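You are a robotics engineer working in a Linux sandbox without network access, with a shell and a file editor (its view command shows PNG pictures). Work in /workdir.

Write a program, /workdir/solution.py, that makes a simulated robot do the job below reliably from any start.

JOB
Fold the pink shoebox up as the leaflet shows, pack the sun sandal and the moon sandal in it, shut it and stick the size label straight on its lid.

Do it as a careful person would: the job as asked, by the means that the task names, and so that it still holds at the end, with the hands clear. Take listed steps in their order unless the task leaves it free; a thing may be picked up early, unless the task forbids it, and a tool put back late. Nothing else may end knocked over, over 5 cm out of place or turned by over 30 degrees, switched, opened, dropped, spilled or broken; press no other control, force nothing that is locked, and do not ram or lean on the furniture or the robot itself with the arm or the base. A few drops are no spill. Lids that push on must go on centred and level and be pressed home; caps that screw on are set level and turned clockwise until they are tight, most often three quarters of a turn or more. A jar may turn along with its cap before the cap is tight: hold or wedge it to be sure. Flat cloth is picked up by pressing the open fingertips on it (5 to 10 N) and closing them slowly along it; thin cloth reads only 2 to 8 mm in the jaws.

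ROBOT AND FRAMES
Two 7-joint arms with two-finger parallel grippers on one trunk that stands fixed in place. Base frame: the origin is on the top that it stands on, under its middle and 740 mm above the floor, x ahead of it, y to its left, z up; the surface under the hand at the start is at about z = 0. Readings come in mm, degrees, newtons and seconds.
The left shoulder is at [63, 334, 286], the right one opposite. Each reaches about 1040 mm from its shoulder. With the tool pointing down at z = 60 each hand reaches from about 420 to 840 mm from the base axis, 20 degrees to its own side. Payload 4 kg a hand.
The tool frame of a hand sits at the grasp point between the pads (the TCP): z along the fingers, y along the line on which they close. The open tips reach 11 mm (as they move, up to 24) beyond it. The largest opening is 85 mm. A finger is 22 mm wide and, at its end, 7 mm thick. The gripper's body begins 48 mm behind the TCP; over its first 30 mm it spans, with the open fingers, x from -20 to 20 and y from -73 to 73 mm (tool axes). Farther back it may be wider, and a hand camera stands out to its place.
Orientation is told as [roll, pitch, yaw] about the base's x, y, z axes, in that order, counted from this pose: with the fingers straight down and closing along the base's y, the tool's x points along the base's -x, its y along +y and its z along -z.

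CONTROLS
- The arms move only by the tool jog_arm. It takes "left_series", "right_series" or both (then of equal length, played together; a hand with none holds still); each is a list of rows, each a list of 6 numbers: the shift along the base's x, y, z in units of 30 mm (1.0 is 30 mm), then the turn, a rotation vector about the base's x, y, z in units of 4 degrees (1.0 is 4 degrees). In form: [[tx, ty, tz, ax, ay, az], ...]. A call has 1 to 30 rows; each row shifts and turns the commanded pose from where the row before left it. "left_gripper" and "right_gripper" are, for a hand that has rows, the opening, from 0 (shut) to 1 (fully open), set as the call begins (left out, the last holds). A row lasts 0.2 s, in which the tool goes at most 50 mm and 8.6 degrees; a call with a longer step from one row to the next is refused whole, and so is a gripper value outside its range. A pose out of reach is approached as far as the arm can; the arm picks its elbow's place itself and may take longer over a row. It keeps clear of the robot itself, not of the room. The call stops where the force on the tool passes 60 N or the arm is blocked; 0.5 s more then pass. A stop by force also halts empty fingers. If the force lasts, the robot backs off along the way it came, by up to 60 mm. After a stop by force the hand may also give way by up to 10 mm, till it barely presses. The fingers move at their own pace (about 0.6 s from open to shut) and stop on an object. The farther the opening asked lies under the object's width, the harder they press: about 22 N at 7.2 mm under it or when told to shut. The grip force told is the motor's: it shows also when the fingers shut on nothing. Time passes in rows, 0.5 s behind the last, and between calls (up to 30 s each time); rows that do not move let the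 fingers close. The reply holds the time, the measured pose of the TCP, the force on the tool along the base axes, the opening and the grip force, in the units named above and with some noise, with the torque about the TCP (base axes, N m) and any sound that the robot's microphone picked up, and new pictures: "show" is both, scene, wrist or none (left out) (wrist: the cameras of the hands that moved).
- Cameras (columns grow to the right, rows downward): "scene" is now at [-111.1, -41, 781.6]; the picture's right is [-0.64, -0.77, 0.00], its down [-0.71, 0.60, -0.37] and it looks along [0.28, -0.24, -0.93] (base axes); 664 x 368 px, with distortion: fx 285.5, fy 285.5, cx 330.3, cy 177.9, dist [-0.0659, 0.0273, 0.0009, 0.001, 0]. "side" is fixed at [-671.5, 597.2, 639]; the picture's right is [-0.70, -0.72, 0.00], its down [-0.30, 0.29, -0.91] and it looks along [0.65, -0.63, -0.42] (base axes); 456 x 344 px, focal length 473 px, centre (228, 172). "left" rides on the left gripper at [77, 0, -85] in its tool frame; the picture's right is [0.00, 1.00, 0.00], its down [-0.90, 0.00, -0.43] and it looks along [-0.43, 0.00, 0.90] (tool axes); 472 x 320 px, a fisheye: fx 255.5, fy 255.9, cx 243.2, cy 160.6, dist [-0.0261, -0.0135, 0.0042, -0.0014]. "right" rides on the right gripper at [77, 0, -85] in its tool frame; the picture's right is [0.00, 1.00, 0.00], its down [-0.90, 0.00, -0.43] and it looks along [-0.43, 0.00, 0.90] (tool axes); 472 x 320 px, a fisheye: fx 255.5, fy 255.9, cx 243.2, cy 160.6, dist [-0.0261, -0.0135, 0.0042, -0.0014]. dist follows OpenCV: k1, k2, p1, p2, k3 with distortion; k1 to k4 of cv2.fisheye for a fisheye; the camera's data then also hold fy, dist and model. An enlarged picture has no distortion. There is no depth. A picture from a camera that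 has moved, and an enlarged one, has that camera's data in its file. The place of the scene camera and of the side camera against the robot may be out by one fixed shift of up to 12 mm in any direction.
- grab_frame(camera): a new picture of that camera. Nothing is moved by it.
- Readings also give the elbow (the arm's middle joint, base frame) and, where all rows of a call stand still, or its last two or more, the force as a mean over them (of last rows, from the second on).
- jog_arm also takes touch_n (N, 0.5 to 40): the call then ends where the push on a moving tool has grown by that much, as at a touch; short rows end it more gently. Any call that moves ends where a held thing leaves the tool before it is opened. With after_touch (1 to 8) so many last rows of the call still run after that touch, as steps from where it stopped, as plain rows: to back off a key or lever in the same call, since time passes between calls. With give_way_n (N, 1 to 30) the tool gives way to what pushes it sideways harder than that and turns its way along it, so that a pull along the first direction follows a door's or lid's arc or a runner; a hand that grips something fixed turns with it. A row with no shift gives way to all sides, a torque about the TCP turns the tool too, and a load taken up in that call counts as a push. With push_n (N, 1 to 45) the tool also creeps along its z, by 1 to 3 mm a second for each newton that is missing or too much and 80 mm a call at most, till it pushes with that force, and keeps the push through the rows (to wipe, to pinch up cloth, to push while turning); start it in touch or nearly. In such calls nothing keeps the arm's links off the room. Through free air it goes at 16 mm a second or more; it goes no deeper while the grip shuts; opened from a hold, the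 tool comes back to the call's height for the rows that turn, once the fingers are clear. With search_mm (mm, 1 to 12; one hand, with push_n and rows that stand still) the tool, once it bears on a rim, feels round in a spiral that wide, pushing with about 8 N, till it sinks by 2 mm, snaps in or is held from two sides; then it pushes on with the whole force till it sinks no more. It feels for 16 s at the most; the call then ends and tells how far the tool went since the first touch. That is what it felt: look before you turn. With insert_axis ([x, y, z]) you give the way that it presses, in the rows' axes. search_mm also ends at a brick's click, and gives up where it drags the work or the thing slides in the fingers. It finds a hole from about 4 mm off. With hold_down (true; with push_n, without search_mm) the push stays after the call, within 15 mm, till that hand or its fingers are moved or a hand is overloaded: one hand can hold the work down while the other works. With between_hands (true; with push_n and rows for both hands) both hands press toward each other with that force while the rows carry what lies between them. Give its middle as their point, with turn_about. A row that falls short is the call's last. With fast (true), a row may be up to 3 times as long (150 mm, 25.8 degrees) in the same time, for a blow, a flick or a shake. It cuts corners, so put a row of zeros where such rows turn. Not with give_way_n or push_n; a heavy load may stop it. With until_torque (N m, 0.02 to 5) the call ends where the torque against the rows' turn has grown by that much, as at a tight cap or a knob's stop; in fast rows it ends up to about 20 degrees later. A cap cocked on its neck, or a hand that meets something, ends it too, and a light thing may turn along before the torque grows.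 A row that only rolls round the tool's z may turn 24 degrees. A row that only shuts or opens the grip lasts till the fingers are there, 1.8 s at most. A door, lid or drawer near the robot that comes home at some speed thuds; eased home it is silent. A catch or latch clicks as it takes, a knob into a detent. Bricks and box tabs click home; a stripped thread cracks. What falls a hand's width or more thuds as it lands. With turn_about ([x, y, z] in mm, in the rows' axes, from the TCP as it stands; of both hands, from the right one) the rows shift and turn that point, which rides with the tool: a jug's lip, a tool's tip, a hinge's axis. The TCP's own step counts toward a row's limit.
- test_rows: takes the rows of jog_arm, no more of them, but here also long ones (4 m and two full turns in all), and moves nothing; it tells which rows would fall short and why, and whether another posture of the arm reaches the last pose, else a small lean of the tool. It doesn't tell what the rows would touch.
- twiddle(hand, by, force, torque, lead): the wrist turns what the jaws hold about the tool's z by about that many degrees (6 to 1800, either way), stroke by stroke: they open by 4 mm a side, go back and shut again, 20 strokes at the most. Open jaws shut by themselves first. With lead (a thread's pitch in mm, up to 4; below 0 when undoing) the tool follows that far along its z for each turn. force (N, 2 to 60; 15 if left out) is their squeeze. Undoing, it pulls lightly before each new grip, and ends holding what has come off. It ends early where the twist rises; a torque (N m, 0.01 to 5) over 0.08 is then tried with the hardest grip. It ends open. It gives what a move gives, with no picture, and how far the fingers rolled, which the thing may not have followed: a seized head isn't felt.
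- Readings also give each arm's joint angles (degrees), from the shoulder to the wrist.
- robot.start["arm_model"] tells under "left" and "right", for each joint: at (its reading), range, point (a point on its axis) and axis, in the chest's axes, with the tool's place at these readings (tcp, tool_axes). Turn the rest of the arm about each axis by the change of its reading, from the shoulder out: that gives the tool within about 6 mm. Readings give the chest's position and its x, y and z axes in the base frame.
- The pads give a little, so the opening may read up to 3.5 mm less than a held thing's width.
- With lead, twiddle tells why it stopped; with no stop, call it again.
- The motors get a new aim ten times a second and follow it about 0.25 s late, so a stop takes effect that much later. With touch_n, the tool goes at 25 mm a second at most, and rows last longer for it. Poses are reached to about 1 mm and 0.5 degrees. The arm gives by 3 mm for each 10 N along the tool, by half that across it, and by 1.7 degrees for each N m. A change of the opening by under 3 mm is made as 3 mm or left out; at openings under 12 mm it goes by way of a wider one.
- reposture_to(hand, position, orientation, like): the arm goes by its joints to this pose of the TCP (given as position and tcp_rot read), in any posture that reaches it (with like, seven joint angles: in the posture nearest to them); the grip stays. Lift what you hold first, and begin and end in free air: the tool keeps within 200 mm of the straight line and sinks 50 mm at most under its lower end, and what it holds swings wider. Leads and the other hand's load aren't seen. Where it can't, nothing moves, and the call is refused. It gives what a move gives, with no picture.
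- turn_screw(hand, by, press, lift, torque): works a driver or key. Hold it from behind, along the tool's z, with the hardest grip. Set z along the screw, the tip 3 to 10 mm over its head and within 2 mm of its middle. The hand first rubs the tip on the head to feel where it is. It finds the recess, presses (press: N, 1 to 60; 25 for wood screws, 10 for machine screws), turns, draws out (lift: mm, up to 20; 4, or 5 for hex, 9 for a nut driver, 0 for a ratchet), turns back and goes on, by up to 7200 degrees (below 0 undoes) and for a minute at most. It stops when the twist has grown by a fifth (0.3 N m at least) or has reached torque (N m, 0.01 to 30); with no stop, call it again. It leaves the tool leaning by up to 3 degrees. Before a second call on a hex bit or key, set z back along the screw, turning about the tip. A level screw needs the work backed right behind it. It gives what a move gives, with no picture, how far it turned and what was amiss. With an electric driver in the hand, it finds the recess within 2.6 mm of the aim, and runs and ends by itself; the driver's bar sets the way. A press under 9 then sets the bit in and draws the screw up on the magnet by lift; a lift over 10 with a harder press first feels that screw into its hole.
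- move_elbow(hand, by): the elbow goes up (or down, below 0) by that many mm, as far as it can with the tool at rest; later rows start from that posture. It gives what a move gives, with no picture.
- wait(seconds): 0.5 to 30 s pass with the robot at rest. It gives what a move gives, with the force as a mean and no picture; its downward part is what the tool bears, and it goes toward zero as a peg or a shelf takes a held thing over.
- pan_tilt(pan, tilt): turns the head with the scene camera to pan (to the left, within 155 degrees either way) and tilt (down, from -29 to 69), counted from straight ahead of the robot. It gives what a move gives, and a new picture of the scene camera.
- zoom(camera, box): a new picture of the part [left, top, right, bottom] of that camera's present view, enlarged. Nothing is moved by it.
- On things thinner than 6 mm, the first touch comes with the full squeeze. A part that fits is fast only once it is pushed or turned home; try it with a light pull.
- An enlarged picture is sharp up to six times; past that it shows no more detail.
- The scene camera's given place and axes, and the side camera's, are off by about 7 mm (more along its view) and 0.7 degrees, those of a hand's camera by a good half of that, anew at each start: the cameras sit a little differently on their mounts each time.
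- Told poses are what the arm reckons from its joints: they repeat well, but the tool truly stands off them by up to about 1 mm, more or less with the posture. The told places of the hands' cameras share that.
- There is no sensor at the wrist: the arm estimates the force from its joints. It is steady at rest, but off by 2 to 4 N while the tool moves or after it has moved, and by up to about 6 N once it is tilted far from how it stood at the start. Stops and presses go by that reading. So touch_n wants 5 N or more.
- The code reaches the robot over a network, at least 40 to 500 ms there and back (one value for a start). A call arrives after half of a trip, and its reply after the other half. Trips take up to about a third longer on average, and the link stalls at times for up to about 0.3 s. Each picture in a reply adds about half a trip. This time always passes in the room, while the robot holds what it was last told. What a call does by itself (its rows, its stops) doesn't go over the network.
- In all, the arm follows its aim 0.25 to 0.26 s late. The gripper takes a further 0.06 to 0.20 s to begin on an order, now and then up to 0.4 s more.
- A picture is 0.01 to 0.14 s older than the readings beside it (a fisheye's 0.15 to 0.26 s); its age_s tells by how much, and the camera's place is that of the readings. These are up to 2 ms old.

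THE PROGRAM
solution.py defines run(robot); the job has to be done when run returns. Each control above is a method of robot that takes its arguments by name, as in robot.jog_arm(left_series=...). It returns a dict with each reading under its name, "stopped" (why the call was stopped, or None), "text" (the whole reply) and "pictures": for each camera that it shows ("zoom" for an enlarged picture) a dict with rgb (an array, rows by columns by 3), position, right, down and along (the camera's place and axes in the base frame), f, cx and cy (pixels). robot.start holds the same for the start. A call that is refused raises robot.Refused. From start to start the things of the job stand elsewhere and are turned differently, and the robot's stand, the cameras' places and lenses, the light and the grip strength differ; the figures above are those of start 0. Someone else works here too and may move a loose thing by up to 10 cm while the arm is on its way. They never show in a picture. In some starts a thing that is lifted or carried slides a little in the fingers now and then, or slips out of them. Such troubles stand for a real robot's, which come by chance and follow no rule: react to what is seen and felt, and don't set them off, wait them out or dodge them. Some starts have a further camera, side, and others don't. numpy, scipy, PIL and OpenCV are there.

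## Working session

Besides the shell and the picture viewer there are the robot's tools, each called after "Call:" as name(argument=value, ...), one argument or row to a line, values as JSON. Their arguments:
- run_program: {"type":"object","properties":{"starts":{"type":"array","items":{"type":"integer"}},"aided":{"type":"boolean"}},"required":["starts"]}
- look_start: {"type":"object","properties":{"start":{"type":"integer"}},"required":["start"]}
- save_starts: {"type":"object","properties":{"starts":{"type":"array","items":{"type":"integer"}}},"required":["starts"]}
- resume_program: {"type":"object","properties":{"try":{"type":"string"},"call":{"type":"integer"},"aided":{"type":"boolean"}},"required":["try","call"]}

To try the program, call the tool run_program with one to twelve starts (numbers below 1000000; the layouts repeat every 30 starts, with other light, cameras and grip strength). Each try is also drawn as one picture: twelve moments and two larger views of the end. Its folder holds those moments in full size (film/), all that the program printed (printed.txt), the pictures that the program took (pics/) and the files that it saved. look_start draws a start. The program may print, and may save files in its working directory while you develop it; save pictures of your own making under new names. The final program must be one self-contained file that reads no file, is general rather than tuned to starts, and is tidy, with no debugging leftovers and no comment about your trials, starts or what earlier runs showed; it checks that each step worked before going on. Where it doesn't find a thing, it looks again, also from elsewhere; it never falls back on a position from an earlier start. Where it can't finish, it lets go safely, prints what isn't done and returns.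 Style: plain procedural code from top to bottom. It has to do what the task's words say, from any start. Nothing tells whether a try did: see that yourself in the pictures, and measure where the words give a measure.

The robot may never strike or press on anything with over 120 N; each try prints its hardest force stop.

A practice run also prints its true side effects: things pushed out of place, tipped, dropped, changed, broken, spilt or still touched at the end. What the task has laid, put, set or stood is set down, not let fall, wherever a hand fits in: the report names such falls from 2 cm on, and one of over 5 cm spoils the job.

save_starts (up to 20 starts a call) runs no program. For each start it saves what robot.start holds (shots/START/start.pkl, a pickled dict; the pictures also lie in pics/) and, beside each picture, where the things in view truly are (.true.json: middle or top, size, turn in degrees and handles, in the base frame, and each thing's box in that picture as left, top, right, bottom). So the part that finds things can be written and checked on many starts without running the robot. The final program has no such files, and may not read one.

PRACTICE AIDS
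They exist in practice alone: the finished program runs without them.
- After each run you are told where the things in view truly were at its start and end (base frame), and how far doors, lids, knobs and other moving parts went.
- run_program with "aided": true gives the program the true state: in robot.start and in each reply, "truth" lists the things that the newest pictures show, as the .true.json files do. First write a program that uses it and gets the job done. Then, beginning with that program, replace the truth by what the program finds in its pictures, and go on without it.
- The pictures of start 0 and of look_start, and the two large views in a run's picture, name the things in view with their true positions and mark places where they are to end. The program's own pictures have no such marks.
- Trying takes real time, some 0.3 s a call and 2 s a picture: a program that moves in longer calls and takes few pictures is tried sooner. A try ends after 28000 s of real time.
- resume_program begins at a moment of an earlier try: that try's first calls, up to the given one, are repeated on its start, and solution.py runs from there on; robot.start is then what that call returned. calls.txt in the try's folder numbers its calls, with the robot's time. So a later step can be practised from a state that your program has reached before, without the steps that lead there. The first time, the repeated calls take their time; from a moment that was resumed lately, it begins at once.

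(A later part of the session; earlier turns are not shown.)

```bash
cd /workdir && cat src/d_fold.py
```

```text
# ---------------------------------------------------------------- strokes on the box

def leg(poses, step=25.0, opening=None, rest=0.0, bear=None, then=None, limit=None):
    """A part of a stroke: poses to go through, mm a row, the opening set at its start, seconds held at its end."""
    return {'poses': poses, 'step': step, 'opening': opening, 'rest': rest, 'bear': bear, 'then': then, 'limit': limit}


def stroke(acts, cost=0.0, **details):
    """A way made of acts, each a list of legs; the two hands take turns, act by act."""
    legs = [part for act in acts for part in act]
    poses = [pose for part in legs for pose in part['poses']]
    return way(poses, max(part['opening'] or 0 for part in legs), cost, acts=acts, **details)


def sprung(angle):
    """The angle that a crease springs back to after it has been held at this one."""
    return angle * (0.4 + 0.00145 * abs(angle))


def standing_on(point, axes):
    """The pose in which the shut fingertips just touch a level surface at a point."""
    return tip_at(point + Z * (np.abs(axes[2, :2]) @ (11, 6.5)), axes)


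def hold_ways(spots, push=None):
    """Ways to press the card down at one of the spots; the fingers are stiffest against a push along their x."""
    ways = []
    for (rank, spot), spin, tilt in itertools.product(enumerate(spots), range(0, 360, 30), (0, 15, -15, 28, -28, 40, -40)):
        axes = turn(Z, spin) @ turn(Y, tilt) @ DOWN
        pose = standing_on(vec(*spot, CARD)[:3], axes)
        askew = 0 if push is None else abs(axes[:, 1] @ push)
        acts = [[leg([backed(pose, 90), shifted(pose, 3 * Z)], opening=0, then=hold_down)],
                [leg([], then=partial(let_up, by=35)), leg([shifted(pose, 28 * Z), backed(shifted(pose, 28 * Z), 75)])]]
        ways.append(stroke(acts, 3 * rank + abs(tilt) / 8 + 12 * askew, touch=len(spot) > 2, tag=(spot, spin, tilt)))
    return ways


def press_down(hand, force, **options):
    for _ in range(4):
        still = {f'{hand}_series': [[0] * 6] * 8}
        if not note(WORLD['robot'].jog_arm(**still, push_n=force, insert_axis=[0, 0, -1], **options))['stopped']:
            break
    WORLD['aim'][hand] = tool_pose(hand)


def let_up(hand, by):
    """Rise after a press, by more than the arm has given under it."""
    move(hand, [shifted(WORLD['aim'][hand], by * Z)], 10)
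    WORLD['aim'][hand] = tool_pose(hand)


def press_once(hand, force, opening=None):
    press_down(hand, force)
    if opening:
        set_opening(hand, opening)
    let_up(hand, 12 + 0.7 * force)


def set_tabs(out, hand):
    """Press on the wall's top with the palm, each time a little elsewhere, until the tabs click into their slots."""
    clicks, pose = WORLD['clicks'], WORLD['aim'][hand]
    for outward in (1.5, 3, 0, 4.5):
        move(hand, [shifted(pose, WORLD['box'][1] @ out * outward)], 8)
        set_opening(hand, 7.5)
        pause(0.5)
        press_once(hand, 42, 13)
        if WORLD['clicks'] > clicks:
            break


def hold_down(hand):
    press_down(hand, 18, hold_down=True)


def jammed(hand):
    """Whether the pinched card has refused to go along with the hand."""
    return np.linalg.norm(tool_pose(hand)[0] - WORLD['aim'][hand][0]) > 5 or reading(hand, 'opening') > 4.5


def bear_on(hand, toward, idle):
    """Push on until the fingers bear firmly on the card's edge. Returns how much farther that took them."""
    extra = np.zeros(3)
    while np.linalg.norm(extra) < 9:
        lack = 11 - (idle - reading(hand, 'contact_force')) @ toward
        if lack < 1:
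            break
        step = min(4.0, 0.7 * lack + 0.5) * toward
        move(hand, [shifted(WORLD['aim'][hand], step)], 5)
        extra += step
    return extra


def run_legs(hand, legs, frame):
    """Go through some legs that are given in a frame. Returns whether the hand got to their end."""
    extra = np.zeros(3)
    for part in legs:
        idle = reading(hand, 'contact_force')
        poses = [shifted(compose(frame, pose), extra * np.clip(2 - k / 4, 0, 1)) for k, pose in enumerate(part['poses'])]
        if move(hand, poses, part['step'], part['opening'], **({'touch_n': part['limit']} if part['limit'] else {})):
            return False
        extra = np.zeros(3) if part['bear'] is None else bear_on(hand, WORLD['box'][1] @ part['bear'], idle)
        if part['rest']:
            pause(part['rest'])
        if part['then'] and part['then'](hand):
            return False
    return True


def draw_back(hand):
    """Let go of the card and take the hand off it."""
    WORLD['aim'][hand] = tool_pose(hand)
    set_opening(hand, max(25.0, float(reading(hand, 'opening'))))
    move(hand, [shifted(backed(tool_pose(hand), 80), 15 * Z)], 10)


def play(work, holder):
    """Let the two hands take turns at their acts; if one is stopped, both let go."""
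    for held, worked in itertools.zip_longest(holder.get('acts', []), work['acts'], fillvalue=[]):
        if not (run_legs(holder['hand'], held, WORLD['box']) and run_legs(work['hand'], worked, WORLD['box'])):
            for w in (work, holder):
                if 'acts' in w:
                    draw_back(w['hand'])
            break
    WORLD['aim'] = {hand: tool_pose(hand) for hand in HANDS}


def perform(task, found):
    """Get ready, look again, do the task if the box is still as it was, and look at what came of it."""
    work, holder = get_ready(found)
    if look_at_box() > 15 or next_task() != task:
        return
    job = job_for(task)
    for w, ways in ((work, job['ways']), (holder, job['holds'])):
        if ways:
            w['acts'] = ways[w['number']]['acts']
    play(work, holder)
    look_at_box(job['after'], 8)


def line_up(ways, helps=None):
    """Bring a laden hand to the start of one of some ways on the box, and anew if the box is then seen elsewhere."""
    for _ in range(3):
        helped = pairings(ways, helps, WORLD['box'], [])[:3] if helps else []
        work, _ = get_ready(helped + pairings(ways, None, WORLD['box'], []))
        if look_at_box() < 15:
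            return work
    raise RuntimeError('the box does not stay in its place')


def job_for(task):
    return {**task[0](*task[1:]), 'task': task, 'folds': dict(WORLD['folds'])}


def job_of(ways, holds, after, touched=(), passing=()):
    """A piece of work: its ways, the ways to hold the box for it, and the card that each hand has to avoid."""
    swept = box_solids() + [solid for folds in passing for solid in box_solids(folds, set(PANELS) - set(touched))]
    for number, w in [*enumerate(ways), *enumerate(holds or [])]:
        w['number'] = number
    return {'do': perform, 'ways': ways, 'holds': holds, 'after': after, 'card': box_solids(but=touched), 'swept': swept,
            'spread': box_points([{}, after, *passing])}


def pusher(push, spin, tilt=0.0, lean=0.0):
    """Axes for shut fingers that push along a level direction with their narrow side, tips ahead by tilt."""
    across = np.cross(Z, push)
    return turn(push, lean) @ tool_axes(sin(tilt) * push - cos(tilt) * Z, spin * across)


def edge_at(point, axes, push):
    """The pose that puts the lowest spot of the fingertips' leading edge at a point."""
    return tip_at(point + Z * 6.5 * abs(axes[2, 1]), axes, x=11 * np.sign(axes[:, 0] @ push))


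def arc_point(hinge, out, radius, angle):
    return hinge + radius * (cos(angle) * out + sin(angle) * Z)


def pry_legs(hinge, out, axes, length, angle, seconds, overhang=0.0):
    """Bear on a flat flap's edge, take it up to an angle, hold it there and ease it back."""
    def at(points):
        return [edge_at(point, axes, -out) for point in points]

    start = hinge + (length + 12) * out
    arc = [arc_point(hinge, out, length - np.interp(a, (0, 30, 90), (6, 8, 16)), a) - Z for a in np.r_[0:angle:10, angle]]
    back = [arc_point(hinge, out, length - 14, a) for a in np.linspace(angle, sprung(angle) - 12, 4)[1:]]
    away = back[-1] + 22 * out
    return [leg(at([start + overhang * out + 85 * Z, start + overhang * out + 7 * Z, start + 7 * Z]), opening=0), leg(at([start - Z, arc[0]]), 5, bear=-out),
            leg(at(arc[1:]), 6, rest=seconds), leg(at(back + [away, away + (85 - away[2]) * Z]), 15)]


def pry_ways(hinges, out, turns):
    ways = []
    for hinge, spin, lean in itertools.product(hinges, (1, -1), (0, 12, -12, 25, -25)):
        axes = pusher(-out, spin, lean=lean)
        legs = [part for ahead, *arc in turns for part in pry_legs(hinge + ahead * out, out, axes, *arc)]
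        ways.append(stroke([legs], abs(lean), tag=(spin, lean)))
    return ways


def pinch_on(name, folds, spot, out, spin, lean=0.0):
    """The pose, in the box's frame, in which the fingertips pinch a panel at a spot of the flat blank."""
    axes = turn(Z, lean) @ tool_axes(-out, spin * Z)
    return compose(panel_poses({**WORLD['folds'], **folds})[name], tip_at(vec(*spot, CARD / 2), axes))


LID = ('lid', 'tuck', ('wing', 1), ('wing', -1))


def front_wall_job(angle=163):
    ways = pry_ways([vec(u, -WALL_V, 0) for u in (35, -35)], -Y, [(0, 67.6, angle, 8)])
    moving = ('front', ('front ear', 1), ('front ear', -1))
    return job_of(ways, hold_ways([(0, 35), (0, 20)], Y), {'front': sprung(angle) - 8, moving[1]: -28, moving[2]: -28}, moving, [{'front': angle}])


def tuck_lift_job(angle=142):
    ways = pry_ways([vec(0, TUCK_V, 0)], Y, [(0, TUCK_END - TUCK_V, angle, 2)])
    return job_of(ways, hold_ways([(0, 150), (0, 170)], Y), {'tuck': sprung(angle)}, ['tuck'], [{'tuck': angle}])


def back_wall_job(angle=143):
    """Lead the lid by its tuck flap: start the wall's crease, bend the lid back into a tent, and push the wall over."""
    ways, start, spot = [], WORLD['folds']['tuck'], (0, TUCK_V + 14)
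    for spin, lean, low in itertools.product((1, -1), (0, 15, -15, 30, -30), (48, 58)):
        def at(path):
            return [pinch_on('tuck', {'back': back, 'lid': slope - back, 'tuck': stand - slope}, spot, Y, spin, lean)
                    for back, slope, stand in path]

        grip = [pinch_on('tuck', {}, spot, Y, spin, lean)]
        lowered = [(max(a, 15), a, low + 0.7 * max(0, a - 30)) for a in (65, 50, 38, 26, 15, 6, -3)]
        end = at([(120, 45, 85), (sprung(angle) - 10, 32, 85)])
        legs = [leg([backed(grip[0], 90)] + grip, opening=34), leg(grip, opening=0),
                leg(at([(a, a, start + (88 - start) * a / 82) for a in (20, 32, 44, 56, 69, 82)]), 15, rest=3),
                leg(at(lowered + [(30, -11, low), (48, -19, low)]), 12, then=jammed),
                leg(at([(65, -10, 70), (90, 15, 80), (120, 40, 85), (angle, 52, 85)]), 10, rest=5),
                leg(end, 12), leg(end[-1:], opening=45), leg([backed(end[-1], 85)])]
        ways.append(stroke([legs], abs(lean) / 2 + (low - 48) / 2, tag=(spin, lean, low)))
    moving = LID + ('back', ('back ear', 1), ('back ear', -1))
    after = {'back': sprung(angle) - 19, 'lid': -50, 'tuck': 42}
    return job_of(ways, hold_ways([(0, -15), (0, -28)], Y), after, moving, [{'back': angle, 'lid': 52 - angle, 'tuck': 30}])


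def ear_job(wall, side, angle=148):
    name, end = (wall + ' ear', side), 1 if wall == 'back' else -1
    ways, start = [], WORLD['folds'][name]
    for spin, lean in itertools.product((1, -1), (0, 15, -15, 30, -30)):
        def at(angles):
            return [pinch_on(name, {name: a, wall: 88}, (side * 120, end * 104), end * Y, spin, lean) for a in angles]

        grip = shifted(*at([start]), 56 * end * (cos(WORLD['folds'][wall]) - cos(88)) * Y)
        back = at(np.linspace(angle, sprung(angle), 4)[1:])
        legs = [leg([backed(grip, 60), grip], opening=30), leg([grip], opening=0),
                leg(at(np.r_[start:angle:15, angle]), 12, rest=3), leg(back, 12),
                leg(back[-1:], opening=30), leg([backed(back[-1], 60)])]
        ways.append(stroke([legs], abs(lean) / 2, tag=(spin, lean)))
    return job_of(ways, hold_ways([(-side * 45, 0), (-side * 125, 0)]), {name: sprung(angle)}, [name], [{name: angle}])


def side_of(side):
    return [(name, side) for name in ('outer', 'rim', 'inner')]


def squared_by(side):
    """The folds that a finished side holds at a right angle."""
    return side_of(side) + ['front', 'back', ('front ear', side), ('back ear', side)]


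def side_crease_job(side):
    """Start the creases of a side: first the two at the wall's top, then the one at its foot."""
    roll = INNER_U - SIDE_U
    ways = pry_ways([vec(side * SIDE_U, 0, 0)], side * X, [(roll, INNER_END - SIDE_U - roll, 130, 1.5), (0, roll + 1, 86, 2, 45)])
    return job_of(ways, hold_ways([(-side * 40, 0)], X), dict(zip(side_of(side), (45, 0, 58))), side_of(side),
                  [dict(zip(side_of(side), (90, 0, 58)))])


def ear_holds(side):
    """Ways to hold the box by a back ear so that the back wall stands upright."""
    name, ways = ('back ear', side), []
    for spin, lean in itertools.product((1, -1), (0, 15, -15, 30, -30)):
        grip, held = (pinch_on(name, folds, (side * 116, 100), Y, spin, lean) for folds in ({}, {'back': 91}))
        ways.append(stroke([[leg([backed(grip, 60), grip], opening=30), leg([grip], opening=0), leg([held], 8)],
                            [leg([held], opening=30), leg([backed(held, 60)])]], abs(lean) / 3, tag=(spin, lean)))
    return ways


def side_roll_job(side):
    """One finger stands the outer wall up while the other turns the inner wall down; the palm sets the tabs."""
    ways, out, start = [], side * X, WORLD['folds']['outer', side]
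    for spin, lean, slant, end in itertools.product((1, -1), (0, 12, -12, 24, -24), (42, 36), (1, -1)):
        def at(point, tilt, lean, opening, below=0):
            """The outer finger's pad lies on a point and reaches so far beyond it."""
            axes = tool_axes(-sin(tilt) * out - cos(tilt) * Z, spin * out)
            return tip_at(point + below * axes[:, 2], axes @ turn(Y, spin * side * lean), opening, y=spin * opening / 2)

        def astride(height, opening):
            return at(hinge + (1 if opening > 8 else 1.4) * out + height * Z, 0, 30 * end, opening)

        hinge = vec(side * SIDE_U, 22 * end, 0)
        arc = [at(arc_point(hinge + gap * out, out, 73.5, a), slant, lean, 30, 10)
               for a, gap in zip(np.linspace(start, 90, 5), (13, 10, 8, 7, 7))]
        upright = [at(hinge + out + height * Z, tilt, lean + (30 * end - lean) * (1 - tilt / slant), 30)
                   for tilt, height in ((30, 64), (20, 62), (10, 60), (0, 58))]
        legs = [leg([backed(arc[0], 70), arc[0]], 12, opening=30), leg(arc + upright + [astride(34, 30)], 8, limit=35),
                leg([astride(30, 13), astride(22, 13), astride(19, 7.5)], 10, opening=13, then=partial(set_tabs, out)),
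                leg([astride(110, 7.5)], 12, opening=30)]
        ways.append(stroke([legs], abs(lean) / 2 + 42 - slant, tag=(spin, lean, slant, end)))
    holds = ear_holds(-side) if WORLD['folds']['outer', -side] < 80 else hold_ways([(-side * 86, 0, 69.7)], X)
    return job_of(ways, holds, dict.fromkeys(squared_by(side), 90), side_of(side), [dict(zip(side_of(side), (90, 0, 90)))])


def tuck_holds(side):
    """Ways to hold the lid, and the box with it, by the tuck flap."""
    ways = []
    for u, spin, lean, bend in itertools.product((45, 15), (1, -1), (0, 15, -15, 30, -30, 45, -45), (0, 15, -15)):
        grip = pinch_on('tuck', {}, (side * u, TUCK_END - 25), Y, spin, lean)
        grip = compose(swung(place(grip, Z * tip_reach(0)), X, bend), grip)
        ways.append(stroke([[leg([backed(grip, 70), grip], opening=45), leg([grip], opening=0)],
                            [leg([grip], opening=45), leg([backed(grip, 70)])]],
                           abs(lean) / 4 + abs(bend) + (45 - u) / 10, tag=(u, spin, lean, bend)))
    return ways


def wing_job(side, angle=162):
    """Hook a finger under a wing and take it over, while the other hand holds the lid."""
    name, out, ways = ('wing', side), side * X, []
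    lid, start = panel_poses(WORLD['folds'])['lid'], WORLD['folds']['wing', side]
    hinge = vec(side * WING_U, 200, CARD / 2)
    for spin, lean, tilt in itertools.product((1, -1), (30, 15, 45, 0), (38, 30)):
        def at(path):
            poses = []
            for radius, a in path:
                axes = pusher(-out, spin, np.interp(a, (60, 160), (tilt, 15))) @ turn(X, -spin * side * lean)
                poses.append(compose(lid, tip_at(arc_point(hinge, out, radius, a), axes, x=11 * np.sign(axes[:, 0] @ -out))))
            return poses

        under = at([(75, start - 20), (51, start - 24)])
        back = at([(48, a) for a in np.linspace(angle, sprung(angle) - 20, 5)[1:]])
        legs = [leg([backed(under[0], 70)] + under, opening=0),
                leg(at([(48, a) for a in np.r_[start - 10:angle:15, angle]]), 8, rest=5),
                leg(back + [backed(back[-1], 60)], 15)]
        ways.append(stroke([legs], abs(lean - 25) / 3 + 38 - tilt, tag=(spin, lean, tilt)))
    return job_of(ways, tuck_holds(-side), {name: sprung(angle) - 6}, [name], [{name: 90}, {name: angle}])


def touching(point, normal, axes, leading):
    """The pose in which shut fingertips rest on a surface, with their edge that faces one way over a point."""
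    corners = np.array([(x, y, 0) for x in (11, -11) for y in (6.5, -6.5)]) @ axes.T
    edge = axes[:, :2] @ ((11, 6.5) * np.clip(4 * leading @ axes[:, :2], -1, 1))
    return tip_at(point - edge - normal * ((corners - edge) @ normal).min(), axes)


def on_back(name, spot, folds, axes, leading, off=0.0):
    """The pose in which the fingertips touch the outer face of a panel."""
    panel = panel_poses({**WORLD['folds'], **folds})[name]
    return touching(place(panel, (*spot, -off)), -panel[1][:, 2], axes, leading)


def raise_lid_job():
    """A finger behind the tuck flap brings the lid up and forward."""
    ways, lid, tuck = [], WORLD['folds']['lid'], WORLD['folds']['tuck']
    for spin, lean, tilt in itertools.product((1, -1), (0, 15, -15, 30, -30), (20, 35)):
        def at(a, off=0.0):
            axes = pusher(-Y, spin, tilt - np.interp(a, (-50, 0), (0, 20)), lean)
            return on_back('tuck', (0, TUCK_V + 35), {'lid': a, 'tuck': tuck + min(20, (a - lid) / 2)}, axes, -Y, off)

        legs = [leg([backed(at(lid, 18), 60), at(lid, 18)], opening=0),
                leg([at(a) for a in np.linspace(lid, 56, 9)], 10, rest=3),
                leg([at(40), at(25), at(12, 8), backed(at(12, 8), 40)], 12)]
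        ways.append(stroke([legs], abs(lean) / 2 + (tilt - 20) / 5, tag=(spin, lean, tilt)))
    return job_of(ways, None, {'lid': 20, 'tuck': tuck}, LID)


def back_stops():
    """Ways to set the open fingers behind the back wall, so that the box cannot slide away."""
    ways = []
    for spin, lean, tilt in itertools.product((1, -1), (0, 20, -20, 40, -40), (10, 25, 45)):
        axes = pusher(-Y, spin, tilt, lean)
        stop = tip_at(vec(0, WALL_V + 1, 54 - 25 * sin(abs(lean))), axes, 50, x=11 * np.sign(axes[:, 0] @ -Y))
        near = shifted(stop, 15 * Y)
        acts = [[leg([backed(near, 80), near], opening=50), leg([stop], 6)], [leg([near, backed(near, 80)])]]
        ways.append(stroke(acts, abs(lean) / 3 + tilt / 8, tag=(spin, lean, tilt)))
    return ways


def tuck_in_job():
    """A finger on the tuck flap's back curls it under the lid and leads it in behind the front wall."""
    ways, lid, tuck = [], WORLD['folds']['lid'], WORLD['folds']['tuck']
    for spin, lean, tilt in itertools.product((1, -1), (0, 20, -20, 40, -40), (15, 30, 45)):
        def at(lid, tuck, off=0.0):
            edge = 1 if lid + tuck > 90 + tilt else -1
            return on_back('tuck', (0, TUCK_V + 33 - 11 * edge), {'lid': lid, 'tuck': tuck},
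                           pusher(Y, spin, tilt, lean), edge * Y, off)

        ahead = min(lid + 24, 68)
        path = [(lid, tuck), (ahead, tuck + 10), (ahead, max(tuck + 12, 72)), (42, 98), (40, 122), (52, 122), (62, 118), (71, 107)]
        legs = [leg([backed(at(lid, tuck, 15), 70), at(lid, tuck, 15)], opening=0)] + [leg([at(*angles)], 6) for angles in path]
        legs += [leg([at(71, 107, 20), backed(at(71, 107, 20), 70)], 10)]
        ways.append(stroke([legs], abs(lean) / 3 + abs(tilt - 20) / 5, tag=(spin, lean, tilt)))
    return job_of(ways, back_stops(), {'lid': 68, 'tuck': 100}, LID)


def press_lid_job():
    ways = []
    for spin, tilt in itertools.product(range(0, 360, 45), (0, 15, -15, 30, -30)):
        arc = [on_back('lid', (0, TUCK_V - 22), {'lid': a}, turn(Z, spin) @ turn(Y, tilt) @ DOWN, 0 * Y)
               for a in np.linspace(min(WORLD['folds']['lid'], 80) - 10, 88, 4)]
        legs = [leg([backed(arc[0], 40), arc[0]], opening=0), leg(arc, 5, then=partial(press_once, force=15)),
                leg([backed(arc[0], 40)], 15)]
        ways.append(stroke([legs], abs(tilt) / 2, tag=(spin, tilt)))
    return job_of(ways, None, {'lid': 90, 'tuck': 90}, LID)
```

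```bash
cd /workdir && cat src/c_look.py src/e_pack.py dev/stub.py
```

```text
# ---------------------------------------------------------------- looking

EYE, GAZE, NECK = vec(77, 0, -85), vec(-0.2, 0, 0.98), vec(-155, 0, 830)
NOTHING = np.zeros((0, 4))


def hand_picture(hand):
    return developed(note(WORLD['robot'].grab_frame(camera=hand))['pictures'][hand], hand)


def head_picture(pan, tilt):
    reply = note(WORLD['robot'].pan_tilt(pan=float(np.clip(pan, -110, 110)), tilt=float(min(tilt, 69))))
    WORLD['head view'] = developed(reply['pictures']['scene'], 'scene')
    return WORLD['head view']


def close_up(points):
    """An enlarged picture of some points from the head, which turns to them if it has to."""
    view, off = WORLD['head view'], points.mean(0) - NECK
    size = np.array(view['rgb'].shape[1::-1])
    if np.any(np.abs(project(view, points) - size / 2) > size / 2 - 10):
        view = head_picture(heading(off), heading((np.hypot(*off[:2]), -off[2])))
    pixels = np.clip(project(view, points), 12, size - 12)
    box = np.r_[pixels.min(0) - 12, pixels.max(0) + 12].astype(int)
    return developed(note(WORLD['robot'].zoom(camera='scene', box=box.tolist()))['pictures']['zoom'], 'scene')


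def look_ways(target, distance, hands=HANDS, used=()):
    """Ways to point a hand's camera down at a target, if possible turned otherwise than in some used pictures."""
    ways = []
    for spin, tilt, lean in itertools.product(range(0, 360, 30), (0, 20, -20), (0, 25, -25)):
        axes = turn(Z, spin) @ turn(Y, tilt) @ turn(X, lean) @ DOWN
        alike = sum(max(0, 0.5 + axes[:, 1] @ picture['pose'][1][:, 0]) for picture in used)
        ways.append(way([(target - axes @ (EYE + distance * GAZE), axes)], 85, (abs(tilt) + abs(lean)) / 4 + 60 * alike, hands, False))
    return ways


def look_over(target, distance, hands=HANDS, used=()):
    """A list with a picture of a target from a hand above it; it is empty if no hand gets there."""
    for share in (1, 1.3, 0.75):
        try:
            hand = get_ready(pairings(look_ways(target, share * distance, hands, used)))[0]['hand']
        except RuntimeError:
            continue
        picture = hand_picture(hand)
        mark_bare(chart([picture], ('table',))[0] > 0.9)
        return [picture]
    return []


def note_thing(name, pose):
    WORLD['things'][name] = pose
    WORLD['solids'].pop(name, None)
    if name == 'size label':
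        WORLD['solids'][name] = prism(pose, rectangle(-60, 60, -46, 96), -FEEDER_TOP, 0)
    elif not packed(name):
        WORLD['solids'][name] = prism(pose, SANDAL, 0, 28)
    if name in WORLD['solids']:
        mark_bare(grown(covered([WORLD['solids'][name]['outline']], pose), 25 if name in SANDALS else 55))


def find(name, pictures, grid):
    """The pose of a thing that the pictures show on a grid, or None."""
    if name in SANDALS:
        middle = grid[len(grid) // 2, len(grid) // 2]
        whole = [pose for pose, yellow in find_sandals(pictures, grid) if (yellow > 0.012) == (name == 'sun sandal')
                 and np.abs(place(pose, at_height(SANDAL, 0)) - middle).max() < middle[0] - grid[0, 0, 0] - 8]
        return min(whole, key=lambda pose: np.linalg.norm(pose[0] - middle), default=None)
    return find_label(pictures, grid) if name == 'size label' else find_blank(pictures)


def glance(name, hand):
    """Whether a hand's camera, from where it is, finds a thing near its last place."""
    pose = find(name, [hand_picture(hand)], patch(WORLD['things'][name][0] * (1, 1, 0), 170, 2))
    if pose and name in SANDALS and pose[1][:, 0] @ WORLD['things'][name][1][:, 0] < 0:
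        pose = compose(pose, level_pose(0, 0, 180))
    if pose:
        note_thing(name, pose)
    return bool(pose)


def least_known(pictures, tried):
    """The middle of the largest part of the table within reach that no hand's camera has seen, and its area."""
    reach = np.min([np.linalg.norm(GRID - SHOULDER[hand], axis=-1) for hand in HANDS], 0) < 900
    unknown = reach & (distance_to(WORLD['table'], GRID) < 0) & ~WORLD['bare']
    close = [picture for picture in pictures if picture['camera'] in HANDS]
    if close:
        unknown &= chart(close, ('clear',))[0] < 0.5
    areas = cv2.blur(np.float32(unknown), (50, 50)) * 250 ** 2
    for point in tried:
        areas[np.linalg.norm(GRID - point, axis=-1) < 200] = -1
    return GRID.reshape(-1, 3)[np.argmax(areas)], areas.max()


def search(name, pictures):
    """Find a thing in these pictures, or in more that are added to them, and take a close look at it."""
    tried = []
    for _ in range(10):
        guess = find(name, pictures, GRID)
        if guess and all(np.linalg.norm(guess[0] - point) > 40 for point in tried):
            tried.append(guess[0])
            close = look_over(place(guess, 90 * Y), 340) if name == 'shoebox' else look_over(guess[0], 230)
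            pictures += close
            pose = close and find(name, close, patch(guess[0] * (1, 1, 0), 170, 2))
            if pose:
                return pose
        else:
            tried.append(least_known(pictures, tried)[0])
            pictures += look_over(tried[-1], 380)
    raise RuntimeError(f'the {name} is not to be found')


def seek(name):
    """Find a thing again, near its last place or anywhere."""
    last = WORLD['things'][name][0]
    hand = min(HANDS, key=lambda hand: np.linalg.norm(tool_pose(hand)[0] - last))
    if not glance(name, hand):
        note_thing(name, search(name, look_over(last, 300) + [head_picture(pan, 62) for pan in (-90, 0, 90)]))


def survey():
    """Map the room, find the things of the job and set the hands' cameras true on the flat blank."""
    pictures = [head_picture(pan, 62) for pan in (0, -55, -110, 55, 110)]
    pictures += [hand_picture(hand) for hand in HANDS]
    map_room(pictures)
    WORLD['box'] = search('shoebox', pictures)
    views = pictures[-1:]
    for hand in 2 * HANDS:
        used = [view for view in views if view['camera'] == hand]
        if len(used) < 2:
            views += look_over(place(WORLD['box'], 90 * Y), 340, (hand,), used)
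    pictures += views[1:]
    fit_blank(views)
    for name in ('size label',) + SANDALS:
        note_thing(name, search(name, pictures))
    pictures += [head_picture(pan, 69) for pan in (90, 0, -90)]
    tried = []
    for _ in range(4):
        map_room(pictures)
        mark_bare(grown(covered([panel[3] for panel in PANELS.values()], WORLD['box']), 25))
        for name, pose in WORLD['things'].items():
            note_thing(name, pose)
        point, area = least_known(pictures, tried)
        if area < 12000 or len(tried) == 3:
            break
        tried.append(point)
        pictures += look_over(point, 380)


def look_at_box(expected=None, doubt=4.0):
    """Fit the box to new pictures, starting from what is expected of it. Returns how far off that it stands,
    or infinity if the hands had to leave their places for a better look."""
    before, earlier = WORLD['box'], dict(WORLD['folds'])
    WORLD['folds'].update(expected or {})
    points = place(before, box_points([{}]))
    pictures = [hand_picture(hand) for hand in HANDS] + [close_up(points)]
    if fit_box(pictures, earlier, doubt):
        return strayed(WORLD['box'], before, PANELS['base'][3])
    pictures = []
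    for hands in (HANDS, HANDS, HANDS):
        pictures += look_over(points.mean(0), 380, hands, pictures)
        if len(pictures) > 1 and fit_box(pictures, earlier, 70):
            return np.inf
    WORLD['folds'] = earlier
    raise RuntimeError('the box cannot be made out')
# ---------------------------------------------------------------- the sandals

SANDAL_BALLS = np.array([(x, 0, 14, 25) for x in (-42, -14, 14, 42)], float)


def packed(name):
    u, v, _ = place(inverse(WORLD['box']), WORLD['things'][name][0])
    return WORLD['folds']['outer', -1] > 80 and abs(u) < 95 and abs(v) < 70


def take_ways():
    """Ways to take a sandal across its waist, in its own frame."""
    ways = []
    for spin, lean in itertools.product((0, 180), (0, 15, -15, 30, -30, 45, -45)):
        grip = tip_at(vec(0, 0, 9 + 8 * sin(abs(lean))), turn(Y, lean) @ turn(Z, spin) @ DOWN, 43)
        ways.append(way([backed(grip, 90), grip, shifted(grip, 70 * Z)], 62, abs(lean) / 3, grip=grip, tag=(spin, lean)))
    return ways


def takes_of(name):
    """The best option for each grip in which a hand can take a sandal from where it lies."""
    return [{**take, 'hands': (hand,), 'cost': found['cost']} for hand, take in itertools.product(HANDS, take_ways())
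            for found in without([name], options, hand, [take], WORLD['things'][name], box_solids())[:1]]


def put_ways(takes, spots, height):
    """Ways to set a sandal down at one of some spots, each a pose and a cost."""
    return [way([shifted(pose, height * spot[1][:, 2]), pose], 52, cost + take['cost'], take['hands'],
                take=take, spot=spot, tag=take['tag'])
            for take in takes for spot, cost in spots for pose in [compose(spot, take['grip'])]]


def set_down(hand, puts, in_box):
    """Set the held sandal down in one of some ways. Returns where, or None if it was lost on the way."""
    put = line_up(puts) if in_box else get_ready(pairings(puts))[0]
    frame = WORLD['box'] if in_box else ORIGIN
    above, below = (compose(frame, pose) for pose in put['poses'])
    if reading(hand, 'opening') < 32:
        return None
    move(hand, [above, blend(above, below, 0.35)], 15)
    move(hand, [below], 5, touch_n=12)
    if tool_pose(hand)[0][2] > below[0][2] + 28 and reading(hand, 'opening') > 32:
        move(hand, [above], 15)
        raise RuntimeError('something is in the way of the sandal')
    WORLD['load'][hand] = NOTHING
    set_opening(hand, float(reading(hand, 'opening')) + 9)
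    move(hand, [above], 10)
    return compose(frame, put['spot'])


def carry(name, found, in_box):
    """Take a sandal and set it down in one of some ways, or else where it was. Returns whether it got there."""
    take, start = found[0][1]['take'], WORLD['things'][name]
    hand = get_ready(without([name], pairings, [take], None, start))[0]['hand']
    if not glance(name, hand) or strayed(WORLD['things'][name], start, SANDAL) > 20:
        return False
    start = WORLD['things'][name]
    above, grip, lifted = (compose(start, pose) for pose in take['poses'])
    if not (move(hand, [above, backed(grip, 35)], 15, 62) or move(hand, [grip], 5, touch_n=15)):
        set_opening(hand, 28)
        pause(0.5)
    if not 34 < reading(hand, 'opening') < 52:
        move(hand, [WORLD['aim'][hand]] * 4 + [above], 15, 62)
        return False
    del WORLD['solids'][name]
    WORLD['load'][hand] = np.c_[place(inverse(take['grip']), SANDAL_BALLS[:, :3]), SANDAL_BALLS[:, 3]]
    move(hand, [lifted], 15)
    try:
        spot = set_down(hand, [put for _, put, _ in found if put['take'] is take], in_box)
    except RuntimeError:
        spot = None
        set_down(hand, put_ways([take], [(start, 0)], 70), False)
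    WORLD['load'][hand] = NOTHING
    note_thing(name, spot or start)
    return bool(spot)


def lay_aside(name, busy):
    """Carry a sandal to a free spot on the table, away from some balls."""
    points, uprights = at_height(SANDAL, 20), [take for take in take_ways() if take['cost'] == 0]
    for _ in range(4):
        takes, spots = takes_of(name), table_spots(6000)
        gaps = gap_between((spread_over(spots, SANDAL_BALLS[::3, :3]), 25), busy)
        room = room_at(spots, points)
        spots, gaps, room = (values[(gaps > 15) & (room > 20)] for values in (spots, gaps, room))
        costs = rough_costs({'ways': takes, 'holds': None}, spots) + np.maximum(0, 110 - gaps) / 4 + np.maximum(0, 50 - room)
        for hand in HANDS:
            costs += np.minimum(12, rough_costs({'ways': [{**w, 'hands': (hand,)} for w in uprights], 'holds': None}, spots))
        costs += apart(spots * (1, 1, 0), np.array([WORLD['box'][0], WORLD['things'][name][0]])).sum(1) / 25
        _, found = best_of(spots, costs, lambda spot: pairings(put_ways(takes, [(level_pose(*spot, 1), 0)], 70)), 2)
        if not found:
            return
        carry(name, found, False)
        seek(name)
        if gap_between((place(WORLD['things'][name], SANDAL_BALLS[::3, :3]), 25), busy) > 5:
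            return


def pack_job(name):
    """The first sandal is set down in the middle, the second on its inner edge in the lane that is left."""
    bed = (vec(0, 0, 5), np.eye(3)) if name == SANDALS[0] else (vec(0, -23, 11), turn(X, -16))
    beds = [(compose(bed, level_pose(0, 0, yaw)), 0) for yaw in (0, 180)]
    takes = [take for take in takes_of(name) if take['grip'][1][2, 2] < -0.9]
    return {**job_of(put_ways(takes, beds, 130), None, {name: 1}, set(PANELS) - set(LID)), 'do': pack}


def pack(task, found):
    if not carry(task[1], found, True):
        seek(task[1])
    WORLD['folds'][task[1]] = packed(task[1])


def nudge_job():
    """The fingers spread between the front wall and the first sandal, which moves it over to the back wall."""
    ways = []
    for spin, tilt in itertools.product((0, 180), (0, 12, -12, 24, -24)):
        shut = tip_at(vec(0, -43, 14 + 11 * sin(abs(tilt))), turn(X, -17) @ turn(Y, tilt) @ turn(Z, spin) @ DOWN)
        legs = [leg([backed(shut, 110), backed(shut, 40)], 15, opening=0), leg([shut], 5, limit=15)]
        legs += [leg([shut], opening=opening) for opening in (20, 34, 45, 20)] + [leg([backed(shut, 110)])]
        ways.append(stroke([legs], abs(tilt) / 3, tag=(spin, tilt)))
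    return {**job_of(ways, None, {'nudged': 1}, set(PANELS) - set(LID)), 'do': nudge}


def nudge(task, found):
    perform(task, found)
    glance(SANDALS[0], found[0][1]['hand'])


# ---- dev helpers
import time, pickle, traceback, glob, os
from PIL import Image
np.set_printoptions(precision=1, suppress=True, linewidth=200)
T = {}; T0 = time.time(); D = {'calls': 0, 'looks': 0, 'task': 'survey', 'seen': set(), 'count': {}, 'raw': []}
def log(*a):
    with open('log.txt', 'a') as f: f.write(' '.join(str(x) for x in a)+'\n')
def print(*a): log('PRINT', *a)
class Counting:
    def __init__(s, r): s.r = r; s.Refused = r.Refused; s.start = r.start
    def __getattr__(s, k):
        def f(**kw):
            try: out = getattr(s.r, k)(**kw)
            except s.Refused as e: log('   REFUSED', k, str(e)[:200]); raise
            D['calls'] += 1
            if time.time()-D.get('since', T0) > PATIENCE: raise KeyboardInterrupt('task takes too long')
            return out
        return f
_note = note
def note(reply):
    for t in reply.get('truth') or []:
        T[t['name'].replace('pink shoebox ', '')] = t; D['seen'].add(t['name'].replace('pink shoebox ', ''))
    if reply.get('stopped'): log('   STOP', f"#{D['calls']}", reply['stopped'][:110])
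    for l in reply.get('text', '').split('\n'):
        if l.startswith('heard'): log('     ', l[:80])
    return _note(reply)
TN = {'front': 'front wall', 'back': 'back wall', 'lid': 'lid', 'tuck': 'tuck flap'}
for s_, n_ in ((1, 'right'), (-1, 'left')):
    TN.update({('front ear', s_): n_+' front ear', ('back ear', s_): n_+' back ear', ('outer', s_): n_+' outer wall', ('rim', s_): n_+' wall top', ('inner', s_): n_+' inner wall', ('wing', s_): n_+' lid wing'})
def short(n): return n if isinstance(n, str) else ''.join(w[0] for w in n[0].split())+'+-'[n[1] < 0]
def true_box():
    b = T['pink shoebox']; yaw = b['yaw']
    ys = [yaw+wrap(heading(np.array(T[TN[n]]['axis'])*PANELS[n][2][0])-yaw) for n in ('front', 'back', 'lid', 'tuck') if TN[n] in D['seen']]
    return level_pose(b['centre'][0], b['centre'][1], np.clip(np.mean(ys), yaw-0.5, yaw+0.5) if ys else yaw)
def true_folds(): return {k: T[n]['now'] for k, n in TN.items() if n in D['seen']}
def ints(v): return str(np.round(v).astype(int).tolist()).replace(' ', '')
LAST = {}
def changes(folds):
    now = {short(k): round(v) for k, v in folds.items()}
    out = ' '.join(f'{k}={v}' for k, v in now.items() if abs(LAST.get(k, 0)-v) > 2); LAST.update({k: v for k, v in now.items() if abs(LAST.get(k, 0)-v) > 2})
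    return out
def st(h):
    return f"{h[0]} e{ints((tool_pose(h)[0]-WORLD['aim'][h][0])@WORLD['box'][1])} F{ints(reading(h, 'contact_force')@WORLD['box'][1])} o{reading(h, 'opening')}"
def peek(label='', cams=()): log(label)
_developed = developed
def developed(picture, camera):
    p = _developed(picture, camera)
    p['raw'] = {**picture, 'kind': 'x '+camera, 'reading': {k: v for k, v in WORLD['reading'].items() if k not in ('pictures', 'text', 'truth', 'arm_model')}, 'load': dict(WORLD['load'])}
    return p
def record(kind, pictures, **more):
    D['looks'] += 1
    keep = {k: WORLD.get(k) for k in ('box', 'folds', 'things', 'mounts', 'tints', 'poster', 'table', 'solids')}
    pickle.dump({'kind': kind, 'task': D['task'], 'pictures': [p['raw'] for p in pictures], 'W': keep, 'T': T, 'seen': D['seen'], 'call': D['calls'],
                 'true': (true_box(), true_folds()) if 'pink shoebox' in T else None, **more}, open(f"look{D['looks']:03d}.pkl", 'wb'))
def compare(what):
    if 'pink shoebox' not in T:
        log(f"   {what}{D['looks']}", ints(box_spot()), changes({k: WORLD['folds'][k] for k in PANELS})); return
    box, folds = true_box(), true_folds(); e = compose(inverse(box), WORLD['box'])
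    bad = {k: WORLD['folds'][k]-v for k, v in folds.items() if abs(WORLD['folds'][k]-v) > 4}
    log(f"   {what}{D['looks']}", ints([*box[0][:2], yaw_of(box)]), f"tilt{T['pink shoebox']['tilt']}"*(T['pink shoebox']['tilt'] > 1), changes(folds), '| err', vec(*e[0][:2], yaw_of(e)), ' '.join(f'{short(k)}{v:+.0f}' for k, v in bad.items()))
    if TRUST == 0 or (TRUST == 1 and (np.linalg.norm(e[0]) > 5 or max(map(abs, [0, *bad.values()])) > 15)):
        WORLD['box'] = box; WORLD['folds'].update(folds)
        if TRUST: log('   !! took truth')
_fit_box, _fit_blank = globals().get('fit_box'), globals().get('fit_blank')
def fit_box(pictures, *a):
    record('box', pictures, args=a); r = True
    if _fit_box: r = _fit_box(pictures, *a)
    compare('look' if r else f"REJECT{WORLD['misfit']:.2f}_"); D['seen'] = set()
    return r
def fit_blank(pictures):
    record('blank', pictures)
    if _fit_blank: _fit_blank(pictures)
    compare('blank'); D['seen'] = set()
_find = find
def find(name, pictures, grid):
    pose = _find(name, pictures, grid)
    if grid is not GRID: record('find', pictures, name=name, grid=grid[len(grid)//2, len(grid)//2])
    t = T.get(name if name != 'shoebox' else 'pink shoebox')
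    log(f"   find{D['looks']}"*(grid is not GRID) or '   guess', name, pose and ints([*pose[0][:2], yaw_of(pose)]), t and ('true', ints([*t['centre'], t['yaw']+90*(name in SANDALS), t['tilt']])), t and 'box' in WORLD and name in SANDALS and ('inbox', ints(place(inverse(WORLD['box']), t['centre']))))
    return pose
_find_sheet = find_sheet
def find_sheet(pictures, frame):
    record('sheet', [pictures], frame=frame); pose = _find_sheet(pictures, frame); t = T.get('size label')
    log(f"   sheet{D['looks']}", pose and (place(inverse(frame), pose[0]), round(yaw_of(compose(inverse(frame), pose)), 1)), t and ('true', place(inverse(frame), t['centre']), t['yaw'], t['tilt'], round(yaw_of(frame))))
    return pose if TRUST else frame
_get_ready = get_ready
def get_ready(found):
    w, h = _get_ready(found)
    if 'tag' in w: log('  ready', len(found), [(x['hand'][0], round(x['cost']), round(x.get('room', 0)), x.get('tag')) for x in (w, h)])
    return w, h
def nm(t): return t[0].__name__[:-4]+''.join(str(a)[:2] for a in t[1:])
_settle = settle_box
def settle_box(task, jobs):
    D['since'] = time.time(); D['task'] = nm(task); k = D['count'][nm(task)] = D['count'].get(nm(task), 0)+1
    pickle.dump({'W': {**WORLD, 'robot': 0, 'plan': {(t[0].__name__, *t[1:]): v for t, v in WORLD['plan'].items()}}, 'T': T, 'D': D}, open(f"at{D['calls']}.pkl", 'wb'))
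    log(f"== {nm(task)} #{D['calls']} t{WORLD['reading']['t']:.0f} real{time.time()-T0:.0f} cpu{time.process_time():.0f}")
    if k > MOST or nm(task) in UNTIL: raise KeyboardInterrupt('dev stop')
    return _settle(task, jobs)
def wrapf(name, show):
    g = globals()[name]
    def f(*a):
        r = g(*a); log('  ', name, show(r, *a)); return r
    globals()[name] = f
wrapf('plan_spots', lambda r, *a: ints([p for i, p in enumerate(r[0]) if i == 0 or (p != r[0][i-1]).any()]))
wrapf('drag_box', lambda r, g: (r, ints(g)))
wrapf('push_box', lambda r, g: (r, ints(g)))
wrapf('slide_box', lambda r, p: (r, ints(p)))
_move = move
def move(hand, poses, *a, **k):
    if D['task'] in VERBOSE and 'split' in VERBOSE and D.get('playing') and len(poses) > 1:
        for p in poses:
            r = move(hand, [p], *a, **k)
            if r: return r
        return r
    r = _move(hand, poses, *a, **k)
    if D['task'] in VERBOSE and D.get('playing'):
        e = compose(inverse(WORLD['box']), true_box())
        log('     v', st(hand), ' '.join(f"{short(k)}={T[TN[k]]['now']:.0f}" for k in VERBOSE[D['task']]), ints([*e[0][:2], yaw_of(e)]))
    if r == 'it fell short': log('   fell short', hand, ints(tool_pose(hand)[0]-poses[-1][0]), ints(reading(hand, 'joint angles')))
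    return r
wrapf('draw_back', lambda r, h: h)
_play = play
def play(*a):
    D['playing'] = 1; _play(*a); D['playing'] = 0
_run = run
def run(robot):
    robot = Counting(robot)
    try:
        if robot.start.get('t', 1) > 0:
            files = [f for r in RESUME for f in glob.glob(f'/workdir/runs/{r}.pkl')]
            c = min((pickle.load(open(f, 'rb')) for f in files), key=lambda c: abs(c['W']['reading']['t']-robot.start.get('t', 0)))
            WORLD.update(c['W'], robot=robot, plan={(globals()[t[0]], *t[1:]): v for t, v in c['W']['plan'].items()}); T.update(c['T']); D.update(c['D'], count={}); patch_world()
            work(); clear_hands()
        else: _run(robot)
        log('DONE', f"t{WORLD['reading']['t']:.0f} real{time.time()-T0:.0f} cpu{time.process_time():.0f}")
    except (Exception, KeyboardInterrupt): log(traceback.format_exc()[-600:])
def patch_world(): pass
TRUST, MOST, UNTIL, RESUME, VERBOSE, PATIENCE = 0, 3, (), (), {}, 900
```

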